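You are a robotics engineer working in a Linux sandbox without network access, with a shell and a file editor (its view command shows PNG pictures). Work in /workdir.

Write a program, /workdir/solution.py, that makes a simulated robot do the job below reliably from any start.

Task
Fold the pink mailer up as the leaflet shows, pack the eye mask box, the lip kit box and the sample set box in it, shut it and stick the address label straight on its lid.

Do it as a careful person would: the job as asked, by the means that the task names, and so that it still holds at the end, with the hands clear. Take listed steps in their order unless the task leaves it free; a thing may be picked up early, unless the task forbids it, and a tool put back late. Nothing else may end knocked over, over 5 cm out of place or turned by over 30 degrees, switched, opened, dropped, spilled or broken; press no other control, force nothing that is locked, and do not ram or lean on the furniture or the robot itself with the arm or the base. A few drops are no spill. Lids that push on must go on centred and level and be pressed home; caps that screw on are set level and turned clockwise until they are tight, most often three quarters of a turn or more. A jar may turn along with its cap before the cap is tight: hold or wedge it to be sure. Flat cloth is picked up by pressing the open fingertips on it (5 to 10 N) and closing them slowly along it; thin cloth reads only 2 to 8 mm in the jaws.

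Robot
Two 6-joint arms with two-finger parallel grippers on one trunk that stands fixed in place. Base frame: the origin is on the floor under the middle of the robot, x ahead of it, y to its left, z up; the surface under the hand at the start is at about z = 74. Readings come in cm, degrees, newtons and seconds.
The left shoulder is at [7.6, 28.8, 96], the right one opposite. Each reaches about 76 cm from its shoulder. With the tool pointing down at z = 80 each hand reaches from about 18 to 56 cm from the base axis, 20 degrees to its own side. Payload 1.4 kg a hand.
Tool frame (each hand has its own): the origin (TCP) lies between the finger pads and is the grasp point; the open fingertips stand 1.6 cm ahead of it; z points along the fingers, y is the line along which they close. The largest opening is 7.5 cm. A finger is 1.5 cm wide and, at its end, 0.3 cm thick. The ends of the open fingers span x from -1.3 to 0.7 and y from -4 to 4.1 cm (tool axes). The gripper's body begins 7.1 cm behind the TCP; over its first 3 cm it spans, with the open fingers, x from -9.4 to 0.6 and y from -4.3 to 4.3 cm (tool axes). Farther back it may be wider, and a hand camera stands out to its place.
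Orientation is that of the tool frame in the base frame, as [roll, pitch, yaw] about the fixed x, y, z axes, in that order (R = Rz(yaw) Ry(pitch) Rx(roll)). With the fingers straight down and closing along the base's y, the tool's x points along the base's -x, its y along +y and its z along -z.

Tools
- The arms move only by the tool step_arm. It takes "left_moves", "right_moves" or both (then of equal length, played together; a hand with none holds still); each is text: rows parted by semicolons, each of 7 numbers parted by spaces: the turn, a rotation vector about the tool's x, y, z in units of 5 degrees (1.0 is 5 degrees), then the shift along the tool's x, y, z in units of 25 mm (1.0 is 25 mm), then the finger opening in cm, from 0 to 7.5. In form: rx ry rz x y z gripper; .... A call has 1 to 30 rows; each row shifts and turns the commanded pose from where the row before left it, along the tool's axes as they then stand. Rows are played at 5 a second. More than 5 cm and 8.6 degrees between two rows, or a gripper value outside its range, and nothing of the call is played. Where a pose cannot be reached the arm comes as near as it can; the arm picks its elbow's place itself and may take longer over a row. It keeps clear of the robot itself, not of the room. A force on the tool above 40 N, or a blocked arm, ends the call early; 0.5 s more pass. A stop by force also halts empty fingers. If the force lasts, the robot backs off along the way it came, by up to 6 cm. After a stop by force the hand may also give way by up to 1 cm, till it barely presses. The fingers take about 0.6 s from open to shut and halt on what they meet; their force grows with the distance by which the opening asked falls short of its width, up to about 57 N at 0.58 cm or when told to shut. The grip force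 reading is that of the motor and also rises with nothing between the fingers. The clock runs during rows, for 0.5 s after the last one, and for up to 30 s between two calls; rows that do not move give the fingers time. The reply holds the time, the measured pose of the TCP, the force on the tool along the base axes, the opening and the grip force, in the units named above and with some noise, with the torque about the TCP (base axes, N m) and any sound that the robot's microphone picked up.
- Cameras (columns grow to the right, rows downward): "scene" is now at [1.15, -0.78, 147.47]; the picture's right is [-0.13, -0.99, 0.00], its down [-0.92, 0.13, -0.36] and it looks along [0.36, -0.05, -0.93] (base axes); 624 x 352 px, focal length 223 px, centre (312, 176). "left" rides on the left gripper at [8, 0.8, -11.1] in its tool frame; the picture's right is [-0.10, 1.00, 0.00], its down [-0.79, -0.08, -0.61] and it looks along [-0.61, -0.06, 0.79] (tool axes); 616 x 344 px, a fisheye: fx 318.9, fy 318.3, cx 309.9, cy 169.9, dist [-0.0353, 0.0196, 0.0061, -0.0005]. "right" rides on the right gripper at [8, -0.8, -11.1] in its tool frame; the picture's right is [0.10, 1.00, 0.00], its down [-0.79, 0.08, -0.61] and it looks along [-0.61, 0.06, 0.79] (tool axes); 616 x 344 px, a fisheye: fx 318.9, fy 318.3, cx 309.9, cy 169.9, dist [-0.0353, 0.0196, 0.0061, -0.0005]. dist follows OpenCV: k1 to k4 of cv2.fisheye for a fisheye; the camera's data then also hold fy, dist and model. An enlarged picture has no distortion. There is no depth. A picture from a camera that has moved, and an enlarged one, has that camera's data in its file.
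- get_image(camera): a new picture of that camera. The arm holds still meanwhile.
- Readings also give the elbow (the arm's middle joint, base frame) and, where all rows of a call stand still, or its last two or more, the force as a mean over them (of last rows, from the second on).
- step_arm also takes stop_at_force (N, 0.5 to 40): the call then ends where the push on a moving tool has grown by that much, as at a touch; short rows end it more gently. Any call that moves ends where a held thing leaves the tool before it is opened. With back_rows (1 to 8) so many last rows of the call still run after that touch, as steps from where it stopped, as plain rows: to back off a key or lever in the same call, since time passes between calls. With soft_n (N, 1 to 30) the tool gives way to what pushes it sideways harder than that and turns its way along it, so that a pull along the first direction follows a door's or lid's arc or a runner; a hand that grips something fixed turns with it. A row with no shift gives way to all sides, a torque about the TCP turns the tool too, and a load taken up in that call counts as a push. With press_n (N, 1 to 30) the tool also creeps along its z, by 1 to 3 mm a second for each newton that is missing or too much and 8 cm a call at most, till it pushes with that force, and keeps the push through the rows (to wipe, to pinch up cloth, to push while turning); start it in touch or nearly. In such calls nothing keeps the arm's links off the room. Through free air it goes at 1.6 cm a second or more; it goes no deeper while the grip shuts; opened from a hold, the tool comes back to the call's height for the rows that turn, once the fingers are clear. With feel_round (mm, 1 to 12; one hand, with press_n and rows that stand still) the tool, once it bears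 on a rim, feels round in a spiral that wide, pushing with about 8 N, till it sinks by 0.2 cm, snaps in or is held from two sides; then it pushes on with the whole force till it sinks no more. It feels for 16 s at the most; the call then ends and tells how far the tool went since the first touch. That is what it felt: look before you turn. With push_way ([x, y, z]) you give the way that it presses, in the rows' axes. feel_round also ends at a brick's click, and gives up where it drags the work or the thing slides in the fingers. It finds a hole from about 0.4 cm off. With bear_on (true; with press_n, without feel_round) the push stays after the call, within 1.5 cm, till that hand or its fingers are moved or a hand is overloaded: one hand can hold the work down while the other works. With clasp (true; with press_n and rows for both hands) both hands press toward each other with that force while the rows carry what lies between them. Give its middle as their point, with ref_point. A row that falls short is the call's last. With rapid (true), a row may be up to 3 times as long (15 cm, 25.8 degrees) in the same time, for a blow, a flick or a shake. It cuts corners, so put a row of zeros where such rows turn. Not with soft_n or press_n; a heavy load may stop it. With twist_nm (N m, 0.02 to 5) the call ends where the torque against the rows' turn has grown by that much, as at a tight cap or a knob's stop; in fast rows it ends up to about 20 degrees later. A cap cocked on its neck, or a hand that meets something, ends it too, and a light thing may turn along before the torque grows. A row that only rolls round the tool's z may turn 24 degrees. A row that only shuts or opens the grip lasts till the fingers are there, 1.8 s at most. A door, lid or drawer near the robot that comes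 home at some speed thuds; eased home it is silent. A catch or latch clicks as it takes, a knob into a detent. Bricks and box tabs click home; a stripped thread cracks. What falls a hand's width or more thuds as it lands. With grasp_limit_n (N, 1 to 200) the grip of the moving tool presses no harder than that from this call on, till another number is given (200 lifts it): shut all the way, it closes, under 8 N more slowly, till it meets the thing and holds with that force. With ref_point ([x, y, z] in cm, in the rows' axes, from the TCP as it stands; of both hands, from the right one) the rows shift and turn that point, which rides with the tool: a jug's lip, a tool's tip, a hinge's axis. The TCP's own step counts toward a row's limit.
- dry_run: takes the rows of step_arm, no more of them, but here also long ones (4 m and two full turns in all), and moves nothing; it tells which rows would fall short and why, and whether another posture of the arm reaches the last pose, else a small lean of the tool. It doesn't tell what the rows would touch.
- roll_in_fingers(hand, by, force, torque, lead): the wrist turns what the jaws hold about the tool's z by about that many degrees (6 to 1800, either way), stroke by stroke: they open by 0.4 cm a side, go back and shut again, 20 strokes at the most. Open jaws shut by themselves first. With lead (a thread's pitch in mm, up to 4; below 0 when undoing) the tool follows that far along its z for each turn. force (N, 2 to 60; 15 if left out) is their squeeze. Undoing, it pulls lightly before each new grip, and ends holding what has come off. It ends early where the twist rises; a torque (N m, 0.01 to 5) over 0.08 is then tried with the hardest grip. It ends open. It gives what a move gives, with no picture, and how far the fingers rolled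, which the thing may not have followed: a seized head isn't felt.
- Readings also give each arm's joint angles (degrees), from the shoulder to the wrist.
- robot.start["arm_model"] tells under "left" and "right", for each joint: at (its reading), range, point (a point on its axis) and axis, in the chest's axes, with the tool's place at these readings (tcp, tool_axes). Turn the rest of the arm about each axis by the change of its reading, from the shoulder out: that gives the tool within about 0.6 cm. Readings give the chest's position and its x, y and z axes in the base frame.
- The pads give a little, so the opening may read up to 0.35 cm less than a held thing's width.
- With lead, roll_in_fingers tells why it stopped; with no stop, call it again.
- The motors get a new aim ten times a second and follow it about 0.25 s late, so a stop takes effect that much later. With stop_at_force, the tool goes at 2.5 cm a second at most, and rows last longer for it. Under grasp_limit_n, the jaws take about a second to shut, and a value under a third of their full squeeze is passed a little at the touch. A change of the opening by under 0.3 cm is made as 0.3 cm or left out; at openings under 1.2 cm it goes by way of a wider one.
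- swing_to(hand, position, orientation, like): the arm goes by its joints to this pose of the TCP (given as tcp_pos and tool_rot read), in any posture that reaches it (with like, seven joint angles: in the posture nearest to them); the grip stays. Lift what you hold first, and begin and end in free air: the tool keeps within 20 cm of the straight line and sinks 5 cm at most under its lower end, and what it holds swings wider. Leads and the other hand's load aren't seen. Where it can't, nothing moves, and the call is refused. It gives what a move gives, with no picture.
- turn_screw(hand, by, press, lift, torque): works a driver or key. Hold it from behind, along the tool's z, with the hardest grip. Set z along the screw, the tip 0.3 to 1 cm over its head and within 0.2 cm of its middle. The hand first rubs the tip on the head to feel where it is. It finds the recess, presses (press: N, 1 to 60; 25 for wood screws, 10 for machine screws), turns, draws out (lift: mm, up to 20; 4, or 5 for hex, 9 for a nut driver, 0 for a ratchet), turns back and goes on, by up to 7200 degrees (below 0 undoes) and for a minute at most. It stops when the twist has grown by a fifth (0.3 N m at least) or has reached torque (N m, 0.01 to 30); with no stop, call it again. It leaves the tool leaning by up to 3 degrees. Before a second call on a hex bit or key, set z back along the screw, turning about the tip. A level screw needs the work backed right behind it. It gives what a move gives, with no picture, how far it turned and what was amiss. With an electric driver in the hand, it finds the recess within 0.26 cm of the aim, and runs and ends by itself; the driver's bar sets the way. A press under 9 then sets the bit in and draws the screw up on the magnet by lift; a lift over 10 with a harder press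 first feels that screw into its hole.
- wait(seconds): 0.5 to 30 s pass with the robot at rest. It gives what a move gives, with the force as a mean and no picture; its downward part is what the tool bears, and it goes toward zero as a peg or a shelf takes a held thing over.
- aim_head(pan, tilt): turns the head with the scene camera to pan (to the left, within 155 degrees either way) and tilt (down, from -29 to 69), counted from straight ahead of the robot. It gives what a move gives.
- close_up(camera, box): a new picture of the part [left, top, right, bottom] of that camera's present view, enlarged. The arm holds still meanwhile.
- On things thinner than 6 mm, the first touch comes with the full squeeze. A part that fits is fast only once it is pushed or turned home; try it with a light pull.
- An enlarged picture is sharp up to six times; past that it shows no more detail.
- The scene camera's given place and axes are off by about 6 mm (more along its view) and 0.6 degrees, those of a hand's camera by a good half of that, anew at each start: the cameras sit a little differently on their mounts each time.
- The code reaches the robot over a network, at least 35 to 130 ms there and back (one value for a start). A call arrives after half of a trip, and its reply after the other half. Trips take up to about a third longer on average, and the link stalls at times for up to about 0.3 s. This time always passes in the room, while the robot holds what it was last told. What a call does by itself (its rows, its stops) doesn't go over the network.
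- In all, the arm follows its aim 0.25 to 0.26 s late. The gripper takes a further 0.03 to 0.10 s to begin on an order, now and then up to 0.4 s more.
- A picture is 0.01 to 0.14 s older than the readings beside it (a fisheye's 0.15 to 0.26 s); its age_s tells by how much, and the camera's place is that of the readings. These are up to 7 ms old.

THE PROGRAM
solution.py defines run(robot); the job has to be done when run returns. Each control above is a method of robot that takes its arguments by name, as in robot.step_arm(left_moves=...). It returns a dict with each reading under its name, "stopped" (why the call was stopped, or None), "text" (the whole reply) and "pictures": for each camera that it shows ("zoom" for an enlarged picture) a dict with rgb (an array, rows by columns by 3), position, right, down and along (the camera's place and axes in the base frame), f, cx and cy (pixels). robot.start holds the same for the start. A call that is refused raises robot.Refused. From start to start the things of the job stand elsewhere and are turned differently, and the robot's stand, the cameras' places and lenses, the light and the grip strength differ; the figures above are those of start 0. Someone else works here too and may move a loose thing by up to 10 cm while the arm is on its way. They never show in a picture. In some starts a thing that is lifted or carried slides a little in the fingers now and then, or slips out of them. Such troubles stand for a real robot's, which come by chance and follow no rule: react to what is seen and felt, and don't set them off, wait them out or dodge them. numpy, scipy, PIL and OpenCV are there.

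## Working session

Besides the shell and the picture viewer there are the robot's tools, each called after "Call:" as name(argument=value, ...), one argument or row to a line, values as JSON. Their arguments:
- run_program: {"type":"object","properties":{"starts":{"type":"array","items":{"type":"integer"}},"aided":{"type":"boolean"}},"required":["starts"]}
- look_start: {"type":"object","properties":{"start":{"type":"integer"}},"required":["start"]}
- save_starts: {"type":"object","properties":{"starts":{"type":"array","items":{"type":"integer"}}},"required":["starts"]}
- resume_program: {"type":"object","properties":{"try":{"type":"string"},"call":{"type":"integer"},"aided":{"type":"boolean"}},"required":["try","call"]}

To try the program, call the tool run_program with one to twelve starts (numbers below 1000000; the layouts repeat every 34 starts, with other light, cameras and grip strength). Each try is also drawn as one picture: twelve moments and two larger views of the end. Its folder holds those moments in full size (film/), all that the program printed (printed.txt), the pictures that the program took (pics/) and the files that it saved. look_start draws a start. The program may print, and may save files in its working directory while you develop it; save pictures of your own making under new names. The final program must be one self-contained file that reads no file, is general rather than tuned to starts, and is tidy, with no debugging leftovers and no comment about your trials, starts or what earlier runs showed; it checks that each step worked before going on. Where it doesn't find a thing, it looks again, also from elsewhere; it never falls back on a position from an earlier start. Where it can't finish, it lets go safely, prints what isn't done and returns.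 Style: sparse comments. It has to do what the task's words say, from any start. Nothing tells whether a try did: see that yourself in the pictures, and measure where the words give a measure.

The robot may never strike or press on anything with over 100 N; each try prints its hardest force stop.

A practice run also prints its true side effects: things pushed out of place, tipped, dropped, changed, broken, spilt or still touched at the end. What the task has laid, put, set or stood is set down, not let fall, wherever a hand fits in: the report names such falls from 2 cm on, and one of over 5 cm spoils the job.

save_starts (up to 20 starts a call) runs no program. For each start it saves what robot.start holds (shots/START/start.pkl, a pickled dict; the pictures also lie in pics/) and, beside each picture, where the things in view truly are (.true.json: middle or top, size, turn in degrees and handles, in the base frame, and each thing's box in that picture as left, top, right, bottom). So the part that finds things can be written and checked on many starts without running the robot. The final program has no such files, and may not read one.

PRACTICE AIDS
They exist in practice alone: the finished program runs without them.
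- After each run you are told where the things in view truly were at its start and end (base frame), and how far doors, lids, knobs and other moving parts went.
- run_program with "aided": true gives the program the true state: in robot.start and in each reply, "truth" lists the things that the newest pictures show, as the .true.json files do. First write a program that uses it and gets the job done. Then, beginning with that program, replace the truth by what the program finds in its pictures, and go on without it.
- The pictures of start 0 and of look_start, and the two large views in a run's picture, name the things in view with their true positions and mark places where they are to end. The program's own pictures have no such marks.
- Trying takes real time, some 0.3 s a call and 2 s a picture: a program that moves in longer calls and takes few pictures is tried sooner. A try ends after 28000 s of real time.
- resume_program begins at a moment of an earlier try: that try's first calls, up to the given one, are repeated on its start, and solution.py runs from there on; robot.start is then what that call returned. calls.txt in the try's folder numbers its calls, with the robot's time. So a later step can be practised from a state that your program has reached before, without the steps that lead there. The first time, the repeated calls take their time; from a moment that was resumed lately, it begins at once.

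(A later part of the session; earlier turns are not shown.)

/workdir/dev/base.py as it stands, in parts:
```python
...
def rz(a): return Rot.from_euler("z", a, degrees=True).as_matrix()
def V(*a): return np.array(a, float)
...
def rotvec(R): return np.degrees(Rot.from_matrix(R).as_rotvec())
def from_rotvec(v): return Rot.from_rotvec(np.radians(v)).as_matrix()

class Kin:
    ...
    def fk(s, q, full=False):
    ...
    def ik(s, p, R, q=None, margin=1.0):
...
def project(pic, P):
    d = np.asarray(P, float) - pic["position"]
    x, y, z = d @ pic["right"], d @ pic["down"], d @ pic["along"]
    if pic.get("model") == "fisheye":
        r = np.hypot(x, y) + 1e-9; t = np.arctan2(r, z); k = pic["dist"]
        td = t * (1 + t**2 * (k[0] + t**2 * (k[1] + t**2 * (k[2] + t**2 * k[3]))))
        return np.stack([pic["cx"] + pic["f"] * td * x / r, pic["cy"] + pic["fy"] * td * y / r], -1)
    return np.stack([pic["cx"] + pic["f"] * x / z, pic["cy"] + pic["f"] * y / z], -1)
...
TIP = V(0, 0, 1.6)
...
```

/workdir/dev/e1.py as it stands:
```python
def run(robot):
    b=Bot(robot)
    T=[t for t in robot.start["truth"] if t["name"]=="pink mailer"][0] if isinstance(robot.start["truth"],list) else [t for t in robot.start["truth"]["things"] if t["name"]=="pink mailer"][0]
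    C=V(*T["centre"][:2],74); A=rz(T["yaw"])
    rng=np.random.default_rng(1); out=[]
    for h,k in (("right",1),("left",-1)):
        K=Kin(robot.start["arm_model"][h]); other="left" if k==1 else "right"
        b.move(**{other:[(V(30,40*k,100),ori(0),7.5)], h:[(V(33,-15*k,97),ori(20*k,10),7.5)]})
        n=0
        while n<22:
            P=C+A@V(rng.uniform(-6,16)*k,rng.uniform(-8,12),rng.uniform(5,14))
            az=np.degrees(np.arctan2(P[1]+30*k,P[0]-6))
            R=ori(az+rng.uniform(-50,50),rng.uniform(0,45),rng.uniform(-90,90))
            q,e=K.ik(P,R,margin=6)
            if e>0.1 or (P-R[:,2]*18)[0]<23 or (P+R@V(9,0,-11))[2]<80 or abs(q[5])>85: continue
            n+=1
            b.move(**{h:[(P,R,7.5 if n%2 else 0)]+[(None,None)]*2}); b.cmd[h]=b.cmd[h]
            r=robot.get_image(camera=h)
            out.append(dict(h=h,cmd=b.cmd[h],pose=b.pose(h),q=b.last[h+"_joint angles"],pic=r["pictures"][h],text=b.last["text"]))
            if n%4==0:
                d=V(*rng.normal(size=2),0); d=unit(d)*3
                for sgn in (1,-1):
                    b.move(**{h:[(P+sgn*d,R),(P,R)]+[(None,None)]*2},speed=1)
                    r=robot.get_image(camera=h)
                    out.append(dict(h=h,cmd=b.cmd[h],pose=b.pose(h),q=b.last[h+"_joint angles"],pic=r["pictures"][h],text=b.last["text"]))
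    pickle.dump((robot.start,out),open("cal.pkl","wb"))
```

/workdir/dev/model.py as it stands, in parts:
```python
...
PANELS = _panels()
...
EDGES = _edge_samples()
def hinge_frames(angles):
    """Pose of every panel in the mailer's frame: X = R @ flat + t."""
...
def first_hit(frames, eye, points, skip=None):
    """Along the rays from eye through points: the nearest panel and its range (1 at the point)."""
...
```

Call:
run_program(
  starts=[13,15],
  aided=true,
)

```text
start 13: the program ran to its end; ended at 181 s after 130 calls; force stops 0; side effects: none; picture: runs/015_start13/film.png
truly, at the start (base frame, cm): pink mailer middle [41.2, 1.5, 74.1], turned -96.0 degrees; eye mask box middle [37.9, -34.9, 74.8], turned 92.0 degrees; pink mailer inside top [41.6, 1.4, 74.3], turned -96.0 degrees; lip kit box middle [46.6, -30.1, 74.8], turned 76.0 degrees; sample set box middle [55.6, -30.7, 74.8], turned -32.0 degrees; address label middle [40.5, 35.6, 81.5], turned -91.0 degrees; label feeder middle [44.1, 35.5, 77.7], turned -91.0 degrees; pink mailer left inner wall middle [43.2, 20.8, 74.1], turned to 0.0 degrees (shut 90.0, open 0.0); mailer leaflet middle [62.1, 40.4, 87.3], turned -89.0 degrees; pink mailer left wall top middle [42.9, 17.4, 74.1], turned to 0.0 degrees (shut 90.0, open 0.0); pink mailer left front ear middle [33.5, 14.0, 74.1], turned to -0.0 degrees (shut 90.0, open 0.0); pink mailer left outer wall middle [42.5, 13.9, 74.1], turned to -0.0 degrees (shut 90.0, open 0.0); pink mailer left back ear middle [51.3, 12.1, 74.1], turned to 0.0 degrees (shut 90.0, open 0.0)
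truly, at the end (base frame, cm): pink mailer middle [41.2, 1.5, 74.1], turned -96.0 degrees; eye mask box middle [37.9, -34.9, 74.8], turned 92.0 degrees; pink mailer inside top [41.6, 1.4, 74.3], turned -96.0 degrees; lip kit box middle [46.6, -30.1, 74.8], turned 76.0 degrees; sample set box middle [55.6, -30.7, 74.8], turned -32.0 degrees; address label middle [40.5, 35.6, 81.5], turned -91.0 degrees; pink mailer left back ear middle [51.3, 12.1, 74.1], turned to 0.0 degrees (shut 90.0, open 0.0); pink mailer left outer wall middle [42.5, 13.9, 74.1], turned to -0.0 degrees (shut 90.0, open 0.0); pink mailer left wall top middle [42.9, 17.4, 74.1], turned to 0.0 degrees (shut 90.0, open 0.0); pink mailer left lid wing middle [60.2, 10.0, 74.1], turned to 0.0 degrees (shut 90.0, open 0.0); pink mailer left inner wall middle [43.2, 20.8, 74.1], turned to 0.0 degrees (shut 90.0, open 0.0); pink mailer back wall middle [50.2, 0.5, 74.1], turned to -0.0 degrees (shut 90.0, open 0.0); pink mailer lid middle [59.0, -0.4, 74.1], turned to -0.0 degrees (shut 90.0, open 0.0); pink mailer left front ear middle [33.5, 14.0, 74.1], turned to -0.0 degrees (shut 90.0, open 0.0); pink mailer front wall middle [32.2, 2.4, 74.1], turned to 0.0 degrees (shut 90.0, open 0.0); pink mailer tuck flap middle [67.5, -1.4, 74.1], turned to -0.0 degrees (shut 90.0, open 0.0)
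truly, parts that move: pink mailer left inner wall turns from 90 (shut) to 0 (open) degrees: 0 at the start, 0 to 0 on the way, 0 at the end; pink mailer left wall top turns from 90 (shut) to 0 (open) degrees: 0 at the start, 0 to 0 on the way, 0 at the end; pink mailer left front ear turns from 90 (shut) to 0 (open) degrees: -0 at the start, -0 to -0 on the way, -0 at the end; pink mailer left outer wall turns from 90 (shut) to 0 (open) degrees: -0 at the start, -0 to -0 on the way, -0 at the end; pink mailer left back ear turns from 90 (shut) to 0 (open) degrees: 0 at the start, 0 to 0 on the way, 0 at the end; pink mailer right front ear turns from 90 (shut) to 0 (open) degrees: -0 at the start, -0 to -0 on the way, -0 at the end; pink mailer right wall top turns from 90 (shut) to 0 (open) degrees: 0 at the start, 0 to 0 on the way, 0 at the end; pink mailer right inner wall turns from 90 (shut) to 0 (open) degrees: 0 at the start, 0 to 0 on the way, 0 at the end

start 15: the program ran to its end; ended at 183 s after 130 calls; force stops 0; side effects: none; picture: runs/015_start15/film.png
truly, at the start (base frame, cm): pink mailer middle [35.6, 5.3, 74.1], turned -76.0 degrees; eye mask box middle [36.7, -26.2, 74.8], turned -53.0 degrees; pink mailer inside top [36.0, 5.4, 74.3], turned -76.0 degrees; lip kit box middle [51.4, -26.2, 74.8], turned 109.0 degrees; sample set box middle [55.5, -15.7, 74.8], turned 99.0 degrees; address label middle [33.4, 37.5, 81.5], turned -75.0 degrees; pink mailer left outer wall middle [32.7, 17.5, 74.1], turned to -0.0 degrees (shut 90.0, open 0.0); pink mailer left front ear middle [24.2, 14.5, 74.1], turned to -0.0 degrees (shut 90.0, open 0.0); pink mailer front wall middle [26.9, 3.2, 74.1], turned to 0.0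 degrees (shut 90.0, open 0.0); pink mailer left wall top middle [31.8, 20.8, 74.1], turned to 0.0 degrees (shut 90.0, open 0.0); pink mailer left back ear middle [41.5, 18.7, 74.1], turned to 0.0 degrees (shut 90.0, open 0.0); pink mailer left inner wall middle [31.0, 24.2, 74.1], turned to 0.0 degrees (shut 90.0, open 0.0); pink mailer back wall middle [44.4, 7.5, 74.1], turned to -0.0 degrees (shut 90.0, open 0.0); pink mailer right outer wall middle [38.6, -6.8, 74.1], turned to -0.0 degrees (shut 90.0, open 0.0); pink mailer right front ear middle [29.7, -8.1, 74.1], turned to -0.0 degrees (shut 90.0, open 0.0); pink mailer left lid wing middle [50.6, 19.8, 74.1], turned to 0.0 degrees (shut 90.0, open 0.0)
truly, at the end (base frame, cm): pink mailer middle [35.6, 5.3, 74.1], turned -76.0 degrees; eye mask box middle [36.7, -26.2, 74.8], turned -53.0 degrees; pink mailer inside top [36.0, 5.4, 74.3], turned -76.0 degrees; lip kit box middle [51.4, -26.2, 74.8], turned 109.0 degrees; sample set box middle [55.5, -15.7, 74.8], turned 99.0 degrees; address label middle [33.4, 37.5, 81.5], turned -75.0 degrees; pink mailer back wall middle [44.4, 7.5, 74.1], turned to -0.0 degrees (shut 90.0, open 0.0); pink mailer left back ear middle [41.5, 18.7, 74.1], turned to 0.0 degrees (shut 90.0, open 0.0); pink mailer left outer wall middle [32.7, 17.5, 74.1], turned to -0.0 degrees (shut 90.0, open 0.0); pink mailer front wall middle [26.9, 3.2, 74.1], turned to 0.0 degrees (shut 90.0, open 0.0); pink mailer left wall top middle [31.8, 20.8, 74.1], turned to 0.0 degrees (shut 90.0, open 0.0); pink mailer lid middle [53.1, 9.6, 74.1], turned to -0.0 degrees (shut 90.0, open 0.0); pink mailer right back ear middle [47.1, -3.9, 74.1], turned to 0.0 degrees (shut 90.0, open 0.0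); pink mailer left lid wing middle [50.6, 19.8, 74.1], turned to 0.0 degrees (shut 90.0, open 0.0); pink mailer left front ear middle [24.2, 14.5, 74.1], turned to -0.0 degrees (shut 90.0, open 0.0); pink mailer right outer wall middle [38.6, -6.8, 74.1], turned to -0.0 degrees (shut 90.0, open 0.0)
truly, parts that move: pink mailer left outer wall turns from 90 (shut) to 0 (open) degrees: -0 at the start, -0 to -0 on the way, -0 at the end; pink mailer left front ear turns from 90 (shut) to 0 (open) degrees: -0 at the start, -0 to -0 on the way, -0 at the end; pink mailer front wall turns from 90 (shut) to 0 (open) degrees: 0 at the start, 0 to 0 on the way, 0 at the end; pink mailer left wall top turns from 90 (shut) to 0 (open) degrees: 0 at the start, 0 to 0 on the way, 0 at the end; pink mailer left back ear turns from 90 (shut) to 0 (open) degrees: 0 at the start, 0 to 0 on the way, 0 at the end; pink mailer left inner wall turns from 90 (shut) to 0 (open) degrees: 0 at the start, 0 to 0 on the way, 0 at the end; pink mailer back wall turns from 90 (shut) to 0 (open) degrees: -0 at the start, -0 to -0 on the way, -0 at the end; pink mailer right outer wall turns from 90 (shut) to 0 (open) degrees: -0 at the start, -0 to -0 on the way, -0 at the end
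```

```bash
cd /workdir; ls runs/*/cal.pkl
```

```text
runs/015_start13/cal.pkl
runs/015_start15/cal.pkl
```

```bash
cd /workdir; cat > dev/fit.py <<'EOF'

class View:
    """A picture prepared for edge search."""
    def __init__(self, pic):
        self.pic = pic
        self.eye = np.asarray(pic["position"], float)
        rgb = cv2.GaussianBlur(pic["rgb"].astype(np.float32), (0, 0), 0.8) + 6
        self.light = np.log(rgb[..., 1])
        self.red = np.log(rgb[..., 0]) - self.light
        self.blue = np.log(rgb[..., 2]) - self.light
        self.size = V(rgb.shape[1], rgb.shape[0])
    def px(self, P): return project(self.pic, P) - 0.5
    def sample(self, image, px):
        px = px.astype(np.float32)
        return cv2.remap(image, px[..., 0], px[..., 1], cv2.INTER_LINEAR, borderMode=cv2.BORDER_REPLICATE)

class Mailer:
    def __init__(self, R, t, angles=None):
        self.R, self.t, self.angles = R, np.array(t, float), dict(angles or {})
    def frames(self):
        Rs, ts = hinge_frames(self.angles)
        return self.R @ Rs, ts @ self.R.T + self.t
    def __call__(self, u, v, z=0.0): return self.t + self.R @ V(u, v, z)
    def local(self, P): return (np.asarray(P) - self.t) @ self.R
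    @property
    def yaw(self): return float(np.degrees(np.arctan2(self.R[1, 0], self.R[0, 0])))
    def shifted(self, d, free):
        angles = dict(self.angles)
        for n, a in zip(free, d[6:]): angles[n] = angles.get(n, 0.0) + a
        return Mailer(from_rotvec(d[3:6]) @ self.R, self.t + d[:3], angles)

def edge_matches(view, m, reach):
    """Visible model edges and where the picture shows them, within reach (cm)."""
    Rs, ts = frames = m.frames()
    k = EDGES[:, 0].astype(int); other = EDGES[:, 5].astype(int)
    facing = np.sign(np.einsum("ki,ki->k", Rs[:, :, 2], view.eye - ts))
    flat = np.c_[EDGES[:, 1:3], CARD / 2 * (1 + facing[k])]
    outward = np.c_[EDGES[:, 3:5], np.zeros(len(k))]
    place = lambda f: np.einsum("nij,nj->ni", Rs[k], f) + ts[k]
    P = place(flat)
    px = view.px(P)
    along = view.px(place(flat + 0.1 * np.cross(outward, Z))) - px
    normal = along[:, ::-1] * (1, -1) / (np.linalg.norm(along, axis=1)[:, None] + 1e-9)
    normal *= np.sign(np.einsum("ni,ni->n", normal, view.px(place(flat + 0.1 * outward)) - px))[:, None]
    sight = P - view.eye
    dist = np.linalg.norm(sight, axis=1)
    slant = np.abs(np.einsum("ni,ni->n", Rs[k][:, :, 2], sight)) / dist
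    ok = (px > 3).all(1) & (px < view.size - 4).all(1) & (sight @ view.pic["along"] > 3) & (slant > 0.12)
    ok &= first_hit(frames, view.eye, place(flat - 0.15 * outward), k)[1] > 1 - 0.25 / dist
    across = np.cross(sight, np.einsum("nij,nj->ni", Rs[k], np.cross(outward, Z)))
    across /= np.linalg.norm(across, axis=1)[:, None] + 1e-9
    across *= np.sign(np.einsum("ni,ni->n", view.px(P + 0.1 * across) - px, normal))[:, None]
    behind = np.maximum(*[first_hit(frames, view.eye, P + s * across, k)[0] for s in (0.35, 0.7)])
    ok &= behind < 0
    idx = np.flatnonzero(ok)
    if not len(idx): return None
    scale = view.pic["f"] / dist[idx]
    span = np.clip(reach * scale, 2.5, 45)
    n = int(span.max()) + 6
    steps = np.arange(-n, n + 1)
    line = px[idx, None] + steps[None, :, None] * normal[idx, None]
    red, light = view.sample(view.red, line), view.sample(view.light, line)
    inside = (line > 0).all(2) & (line < view.size - 1).all(2)
    w = 4
    drop = red[:, :-2 * w] - red[:, 2 * w:]
    slope = red[:, w - 1:-w - 1] - red[:, w + 1:len(steps) - w + 1]
    darker = light[:, :-2 * w] - light[:, 2 * w:]
    s = steps[w:-w]
    good = (drop > 0.14) & (darker < 0.45) & (darker > -0.45) & (np.abs(s) <= span[:, None]) & inside[:, :-2 * w] & inside[:, 2 * w:]
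    score = np.where(good, slope * np.exp(-0.5 * (s / span[:, None]) ** 2), 0)
    j = np.clip(score.argmax(1), 1, len(s) - 2); r = np.arange(len(idx))
    a, b, c = slope[r, j - 1], slope[r, j], slope[r, j + 1]
    found = (score[r, j] > 0.03) & (b >= a) & (b >= c)
    offset = s[j] + np.clip(0.5 * (a - c) / np.minimum(a - 2 * b + c, -1e-6), -0.5, 0.5)
    idx2 = idx[found]
    return dict(k=k[idx2], flat=flat[idx2], normal=normal[idx2], scale=scale[found],
                target=px[idx2] + offset[found, None] * normal[idx2], tried=len(idx))

def fit_mailer(views, start, sigma, free=None, reaches=(2.5, 1.8, 1.2, 0.8, 0.5, 0.35)):
    """Refine pose and free hinges; sigma: prior spread of shift (cm) and turn (deg)."""
    free = free or {}
    names = list(free)
    spread = np.r_[sigma, [free[n] for n in names]]
    d = np.zeros(len(spread))
    for reach in reaches:
        found = [(v, e) for v in views for e in [edge_matches(v, start.shifted(d, names), reach)] if e and len(e["k"])]
        if not found: return start, dict(n=0, share=0.0, rms=9.0, sd=spread)
        def residual(x):
            Rs, ts = start.shifted(x, names).frames()
            return np.concatenate([np.einsum("ni,ni->n", v.px(np.einsum("nij,nj->ni", Rs[e["k"]], e["flat"]) + ts[e["k"]]) - e["target"], e["normal"]) for v, e in found])
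        scale = np.concatenate([e["scale"] for _, e in found])
        noise = np.hypot(1.5, 0.12 * scale)
        cut = np.maximum(0.35 * reach * scale, 1.2)
        r = residual(d)
        J = np.stack([(residual(d + 0.02 * e) - r) / 0.02 for e in np.eye(len(d))], 1)
        step = np.zeros(len(d))
        for _ in range(6):
            w = 1 / (1 + ((r + J @ step) / cut) ** 2) ** 2 / noise**2
            H = J.T @ (J * w[:, None]) + np.diag(spread**-2.0)
            step = -np.linalg.solve(H, J.T @ (w * r) + d / spread**2)
        d = d + step
    r = residual(d)
    close = np.abs(r) < np.maximum(1.5, 0.15 * scale)
    info = dict(n=int(close.sum()), share=close.sum() / sum(e["tried"] for _, e in found),
                rms=float(np.sqrt(np.mean(r[close] ** 2))) if close.any() else 9.0, sd=np.sqrt(np.diag(np.linalg.inv(H))))
    return start.shifted(d, names), info
EOF
cat > dev/draw.py <<'EOF'

def draw(pic, m, color=(0, 255, 0), im=None, k=1):
    if im is None: im = cv2.resize(np.ascontiguousarray(pic["rgb"][:, :, ::-1]), None, fx=k, fy=k)
    Rs, ts = m.frames()
    for i, n in enumerate(NAMES):
        poly = np.array(PANELS[n][3]); pts = np.concatenate([np.linspace(a, b, 8) for a, b in zip(poly, np.roll(poly, -1, 0))])
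        P = np.c_[pts, np.full(len(pts), 0.15)] @ Rs[i].T + ts[i]
        if ((P - pic["position"]) @ pic["along"]).min() < 0.5: continue
        cv2.polylines(im, [np.round((project(pic, P) * k - 0.5) * 8).astype(np.int32)], True, color, 1, cv2.LINE_AA, 3)
    return im
def sheet(ims, cols, name, size=(624, 352)):
    ims = [cv2.resize(i, size, interpolation=cv2.INTER_AREA) for i in ims]
    ims += [ims[0] * 0] * (-len(ims) % cols)
    cv2.imwrite(name, np.vstack([np.hstack(ims[i:i + cols]) for i in range(0, len(ims), cols)]))
def load(f):
    p = json.load(open(f + ".json")); p = {k: (np.array(v) if isinstance(v, list) else v) for k, v in p.items()}
    p["rgb"] = cv2.imread(f + ".png")[:, :, ::-1].copy(); return p
EOF
cat > dev/t.py <<'EOF'
for f in ('base','model','fit','draw'): exec(open(f'dev/{f}.py').read())
np.set_printoptions(suppress=True,linewidth=200)
res={}
for s,C,yaw in ((13,(41.2,1.5,74),-96),(15,(35.6,5.3,74),-76)):
    st,out=pickle.load(open(f'runs/015_start{s}/cal.pkl','rb'))
    m0=Mailer(rz(yaw),C); ims=[]; t0=time.time()
    for o in out:
        v=View(o['pic'])
        # turn errors act about the camera
        m,info=fit_mailer([v],m0,[1.5,1.5,1.5,4,4,4],reaches=(3,3,2.5,1.8,1.2,0.8,0.5,0.35,0.3))
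        o['m']=(m.R,m.t); o['info']=info
        ims.append(draw(o['pic'],m,im=draw(o['pic'],m0,(255,0,0))))
        cv2.putText(ims[-1],f"{info['n']} {info['share']:.2f} {info['rms']:.2f}",(5,25),0,0.8,(0,255,255),2)
        del o['pic']['rgb']
    print(time.time()-t0, [(o['info']['n'],round(o['info']['share'],2)) for o in out][:64])
    res[s]=(st['arm_model'],m0.R,m0.t,out)
    if s==13: sheet(ims[::5][:12],3,'m1.png',(520,290))
pickle.dump(res,open('dev/calfit.pkl','wb'))
EOF
python3 dev/t.py | sed 's/np.float64//g'
```

```text
6.896839141845703 [(104, (0.59)), (130, (0.86)), (153, (0.68)), (142, (0.67)), (151, (0.71)), (155, (0.75)), (156, (0.62)), (118, (0.71)), (119, (0.81)), (144, (0.64)), (149, (0.66)), (155, (0.69)), (155, (0.71)), (116, (0.71)), (123, (0.66)), (166, (0.95)), (162, (0.92)), (162, (0.94)), (165, (0.74)), (125, (0.78)), (138, (0.75)), (110, (0.83)), (104, (0.82)), (110, (0.85)), (107, (0.85)), (116, (0.78)), (117, (0.52)), (160, (0.72)), (161, (0.73)), (149, (0.67)), (123, (0.78)), (139, (0.92)), (112, (0.71)), (150, (0.73)), (127, (0.92)), (129, (0.59)), (135, (0.58)), (130, (0.59)), (104, (0.82)), (129, (0.63)), (98, (0.75)), (113, (0.62)), (116, (0.59)), (116, (0.63)), (159, (0.74)), (109, (0.71)), (94, (0.71)), (135, (0.87)), (131, (0.84)), (130, (0.88)), (102, (0.55)), (145, (0.77)), (116, (0.77)), (118, (0.61)), (122, (0.62)), (106, (0.55)), (120, (0.48)), (108, (0.67)), (161, (0.64)), (140, (0.72)), (152, (0.8)), (149, (0.76)), (99, (0.65)), (129, (0.84))]
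6.869107723236084 [(110, (0.6)), (131, (0.9)), (143, (0.67)), (147, (0.77)), (138, (0.72)), (130, (0.68)), (158, (0.6)), (125, (0.8)), (111, (0.79)), (142, (0.63)), (133, (0.59)), (145, (0.62)), (147, (0.67)), (108, (0.62)), (132, (0.72)), (167, (0.86)), (165, (0.86)), (163, (0.85)), (149, (0.65)), (107, (0.74)), (114, (0.55)), (108, (0.84)), (99, (0.81)), (102, (0.83)), (113, (0.89)), (131, (0.83)), (125, (0.57)), (138, (0.66)), (143, (0.72)), (129, (0.63)), (124, (0.89)), (147, (0.92)), (116, (0.73)), (150, (0.72)), (127, (0.86)), (156, (0.74)), (150, (0.72)), (153, (0.71)), (108, (0.55)), (75, (0.68)), (99, (0.54)), (119, (0.66)), (115, (0.65)), (112, (0.63)), (101, (0.67)), (119, (0.8)), (120, (0.77)), (102, (0.84)), (105, (0.85)), (104, (0.88)), (116, (0.82)), (130, (0.79)), (112, (0.77)), (136, (0.64)), (140, (0.66)), (138, (0.65)), (129, (0.52)), (107, (0.67)), (119, (0.49)), (149, (0.76)), (153, (0.8)), (139, (0.74)), (123, (0.72)), (100, (0.6))]
```

View /workdir/m1.png

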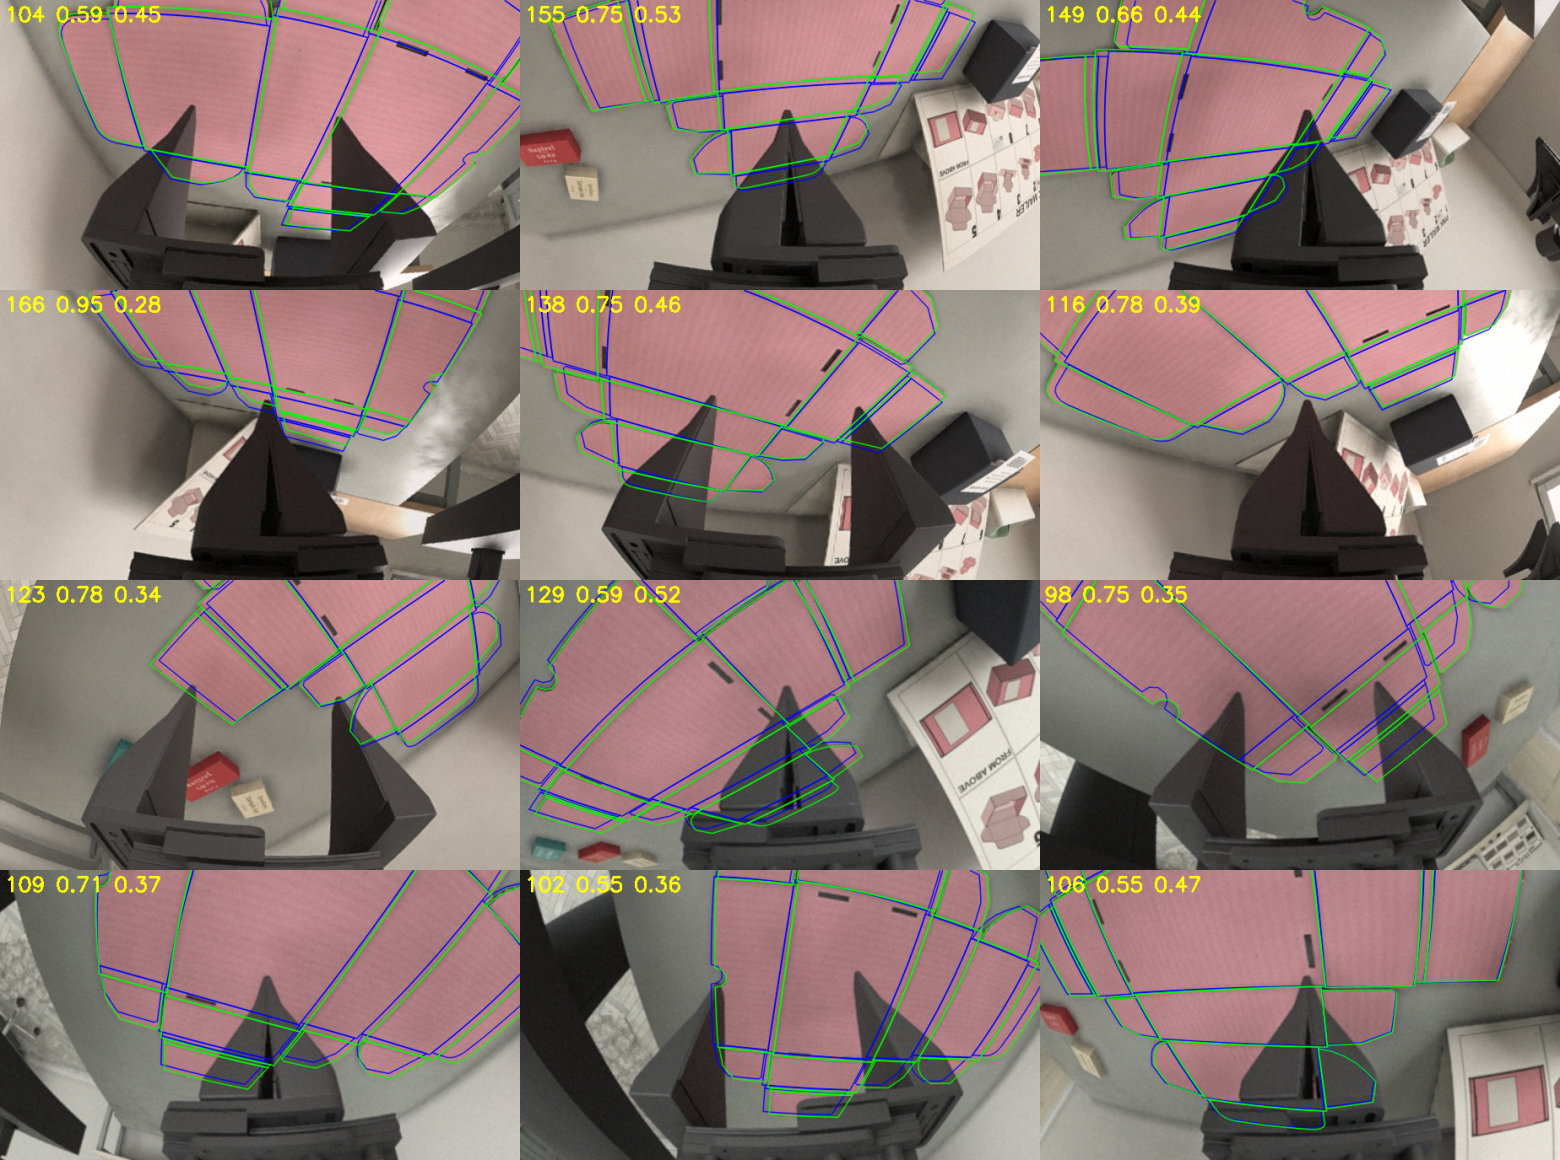

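```bash
cd /workdir; cat > dev/t.py <<'EOF'
for f in ('base',): exec(open(f'dev/{f}.py').read())
np.set_printoptions(suppress=True,linewidth=200,precision=2)
res=pickle.load(open('dev/calfit.pkl','rb'))
for s,(am,R0,t0,out) in res.items():
  for h in ('right','left'):
    K=Kin(am[h]); E=[];prev=None; D=[]
    for o in out:
        if o['h']!=h: continue
        Rm,tm=o['m']; p,R=o['pose']
        Q=R0@Rm.T; pt=Q@(p-tm)+t0; Rt=Q@R
        q=np.array(o['q'])[K.USE]
        qr,_=K.ik(p,R,q); qt,_=K.ik(pt,Rt,q); qc,_=K.ik(*o['cmd'],q)
        e=pt+Rt@TIP-p-R@TIP; E.append(np.r_[e,rotvec(Q)]); D.append(qt-qr)
        if s==13 and h=='right': print(q.round(0),'| read-cmd',(qr-qc).round(1),'| true-read',(qt-qr).round(1),'| tip',e, 'NOTE' if 'out of reach' in o['text'] else '')
    E=np.array(E); D=np.array(D); print(s,h,'mean',E.mean(0),'sd',E.std(0),'\n    joint mean',D.mean(0),'sd',D.std(0), 'fk-read',(K.fk(q)[0]-p))
EOF
python3 dev/t.py
```

```text
[ 30.  62.  49.  58.  81. -57.] | read-cmd [-0.3  0.6 -1.8  0.5  0.5  0.2] | true-read [ 0.3  0.6  0.2 -2.2 -0.3  0.8] | tip [ 0.35  0.7  -0.55] 
[ 36.  21. 116.  21. 116.  55.] | read-cmd [-0.2  0.8 -0.3 -0.5 -0.2 -0.2] | true-read [-1.  -0.5  1.6 -3.4 -1.   0.1] | tip [ 0.57 -0.08 -0.12] 
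[ 32.  22. 114.  21.  74.  40.] | read-cmd [ 0.  -0.5  0.3  0.1  0.4  0.1] | true-read [-0.2  0.7  1.2 -3.7 -0.7  0.5] | tip [ 0.45  0.38 -0.5 ] 
[ 33.  21. 110.  28.  87.  40.] | read-cmd [-0.3  0.7  0.4 -0.1 -0.5 -0.2] | true-read [-0.6  0.4  1.6 -3.9 -0.8  0.3] | tip [ 0.65  0.19 -0.53] 
[ 33.  21. 110.  28.  88.  40.] | read-cmd [ 0.1  0.4  0.3 -0.1  0.4  0.2] | true-read [-0.4  0.3  1.7 -3.9 -0.7  0.3] | tip [ 0.53  0.31 -0.54] 
[ 32.  21. 109.  28.  87.  40.] | read-cmd [-0.6  0.4 -0.5  0.1 -0.7 -0.5] | true-read [-0.5  0.3  1.5 -3.7 -0.7  0.5] | tip [ 0.63  0.22 -0.46] 
[ 29.  36.  82.  48.  91. -80.] | read-cmd [ 0.4 -0.3 -0.4  0.1 -0.5  0.4] | true-read [ 1.3 -0.1  1.7 -3.3  0.2  2. ] | tip [-0.09  1.15 -0.49] 
[27. 46. 66. 59. 93. 44.] | read-cmd [ 0.2  0.9 -0.1  0.3  0.3 -0.3] | true-read [ 0.2 -0.5  2.4 -3.4  0.1  1.2] | tip [ 0.3   0.38 -0.61] 
[ 24.  36. 108.  -3.  93. -11.] | read-cmd [ 0.3  0.6 -0.2  0.5  0.5  0.4] | true-read [ 0.5  0.4 -1.1 -0.4  0.   1.1] | tip [0.5  0.75 0.33] 
[ 28.  21. 119.  18.  60.  18.] | read-cmd [-0.3  0.6 -0.3 -0.5  0.7 -0.2] | true-read [ 0.1  1.   0.4 -3.2 -0.3  1. ] | tip [ 0.55  0.55 -0.39] 
[ 29.  20. 120.  17.  60.  19.] | read-cmd [ 0.6  0.4  0.4 -1.1  0.9  0.8] | true-read [ 0.4  1.1  0.3 -3.1 -0.3  1. ] | tip [ 0.43  0.71 -0.39] 
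[ 28.  20. 119.  18.  59.  19.] | read-cmd [ 0.   0.4 -0.3  0.4 -0.1  0.1] | true-read [ 0.2  1.   0.3 -3.2 -0.4  1. ] | tip [ 0.53  0.58 -0.39] 
[ 49.  18. 116.  24. 120.  -8.] | read-cmd [-0.3 -0.7 -0.5  0.6 -0.5  0.5] | true-read [-0.4  1.  -0.6 -1.9 -0.7  0.7] | tip [ 0.66  0.67 -0.28] 
[ 50.  36.  89.  41. 102. -49.] | read-cmd [-0.3 -0.6  0.5 -0.5  0.4  0.3] | true-read [ 0.3  0.7  0.5 -2.6 -0.1  1.3] | tip [ 0.13  0.72 -0.66] 
[38. 47. 79. 38. 86. 24.] | read-cmd [ 0.2 -0.6 -0.6  0.8  0.5 -0.2] | true-read [ 0.   0.4  0.9 -3.  -0.3  0.7] | tip [ 0.42  0.52 -0.57] 
[ 34.  16. 120.  10.  83. -38.] | read-cmd [ 0.2  1.  -0.2  0.   0.5  0.4] | true-read [ 0.5  0.9 -1.  -0.9 -0.3  0.8] | tip [0.36 0.92 0.15] 
[ 34.  15. 120.  10.  82. -39.] | read-cmd [-0.3  0.3  0.2  0.1 -0.5 -0.4] | true-read [ 0.2  0.8 -1.  -0.9 -0.5  0.8] | tip [0.47 0.75 0.21] 
[ 35.  16. 119.   9.  83. -38.] | read-cmd [ 0.5  0.6 -0.6  0.1  0.7  0.6] | true-read [ 0.6  0.9 -1.1 -0.9 -0.3  0.9] | tip [0.38 0.95 0.2 ] 
[ 40.  16. 127.   8.  95.   1.] | read-cmd [-0.1 -0.2 -0.3  0.4 -0.4 -0. ] | true-read [-0.2  1.1 -0.5 -2.2 -0.5  0.8] | tip [ 0.67  0.73 -0.14] 
[32. 45. 70. 45. 95. -8.] | read-cmd [ 0.2 -0.4  0.  -0.4 -0.3  0.5] | true-read [ 0.2  1.1 -0.9 -1.5 -0.6  0.7] | tip [ 0.55  0.82 -0.37] 
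[47. 47. 74. 45. 94. 30.] | read-cmd [-0.3 -1.1 -0.3  0.3  0.4 -0.4] | true-read [-0.4  0.4  1.2 -3.2 -0.3  0.7] | tip [ 0.61  0.39 -0.69] 
[ 11.  30. 100.  28.  75.  42.] | read-cmd [ 0.2  0.6  0.4 -0.2  0.4 -0.3] | true-read [ 0.4 -0.4  1.2 -2.3  0.2  1.1] | tip [ 0.27  0.33 -0.03] 
[ 11.  28. 101.  28.  75.  43.] | read-cmd [ 0.2 -0.8  0.9 -0.9  0.4  0.3] | true-read [ 0.4 -0.5  1.3 -2.5  0.2  1.1] | tip [0.31 0.33 0.01] 
[ 11.  30. 100.  29.  75.  43.] | read-cmd [-0.1  0.6 -0.1  0.3  0.2 -0.1] | true-read [-0.  -0.4  1.2 -2.3  0.1  1.2] | tip [ 0.38  0.08 -0.02] 
[ 43.  41.  88.  16. 117.  16.] | read-cmd [ 0.  -0.3  0.1  0.8 -0.2  0.4] | true-read [-1.1 -0.3  1.1 -3.  -1.8 -0.3] | tip [0.74 0.02 0.02] 
[ 30.  63.  44.  54.  69. -14.] | read-cmd [ 0.4 -0.8 -0.1 -0.1  0.8  0.5] | true-read [ 0.4  0.9 -0.6 -1.6 -0.3  0.8] | tip [ 0.29  0.82 -0.39] 
[32. 42. 84. 48. 83. 38.] | read-cmd [-0.4  1.  -0.2 -0.6 -0.3 -0.2] | true-read [-0.5  0.1  2.  -3.8 -0.6  0.6] | tip [ 0.52  0.1  -0.82] 
[ 32.  27. 103.  34.  93.  13.] | read-cmd [-0.2  0.9 -0.   0.  -0.2  0.4] | true-read [-0.1  0.6  0.6 -2.8 -0.4  1.1] | tip [ 0.61  0.51 -0.49] 
[ 32.  25. 104.  34.  93.  12.] | read-cmd [-0.1 -0.7  1.1 -0.8 -0.1 -0.1] | true-read [-0.1  0.5  0.6 -2.8 -0.4  1. ] | tip [ 0.62  0.51 -0.43] 
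[ 33.  27. 103.  34.  94.  13.] | read-cmd [0.4 1.1 0.2 0.  0.8 0.5] | true-read [ 0.1  0.5  0.8 -3.  -0.3  1. ] | tip [ 0.49  0.62 -0.54] 
[ 21.  19. 112.  39.  90.  72.] | read-cmd [ 0.2  0.9 -0.4 -0.6  0.4 -0.2] | true-read [-0.5 -0.6  3.2 -5.1 -0.5  0.3] | tip [ 0.35 -0.02 -0.76] 
[ 50.  30.  95.  20. 106.  40.] | read-cmd [-0.1 -0.6  1.   0.4 -0.2  0.7] | true-read [-0.7 -0.1  1.5 -3.4 -1.1  0.1] | tip [ 0.53  0.19 -0.18] 
13 right mean [ 0.46  0.49 -0.32  1.37 -0.95 -0.56] sd [0.17 0.3  0.3  0.44 0.36 0.34] 
    joint mean [-0.03  0.39  0.69 -2.72 -0.42  0.79] sd [0.5  0.55 1.09 1.03 0.41 0.42] fk-read [0.02 0.01 0.07]
13 left mean [-0.04  0.15 -0.32 -0.01  0.53 -1.57] sd [0.21 0.3  0.25 0.45 0.48 0.28] 
    joint mean [-0.33  0.53 -0.15  0.2  -0.88 -1.81] sd [0.31 0.51 1.05 0.49 0.16 0.41] fk-read [ 0.03  0.04 -0.  ]
15 right mean [-0.09  0.21 -0.11  0.76 -0.36 -2.83] sd [0.14 0.14 0.19 0.85 0.68 0.32] 
    joint mean [ 0.43 -0.59  1.45 -1.76  0.96  3.27] sd [0.3  0.39 0.75 0.73 0.35 0.34] fk-read [0.01 0.06 0.01]
15 left mean [-0.13  0.85 -0.26  0.21  2.93  2.98] sd [0.19 0.36 0.28 0.57 0.6  0.42] 
    joint mean [-1.57  0.91 -0.99  2.5  -1.04  1.8 ] sd [0.47 0.34 0.65 0.62 0.25 0.44] fk-read [ 0.02 -0.02  0.02]
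```

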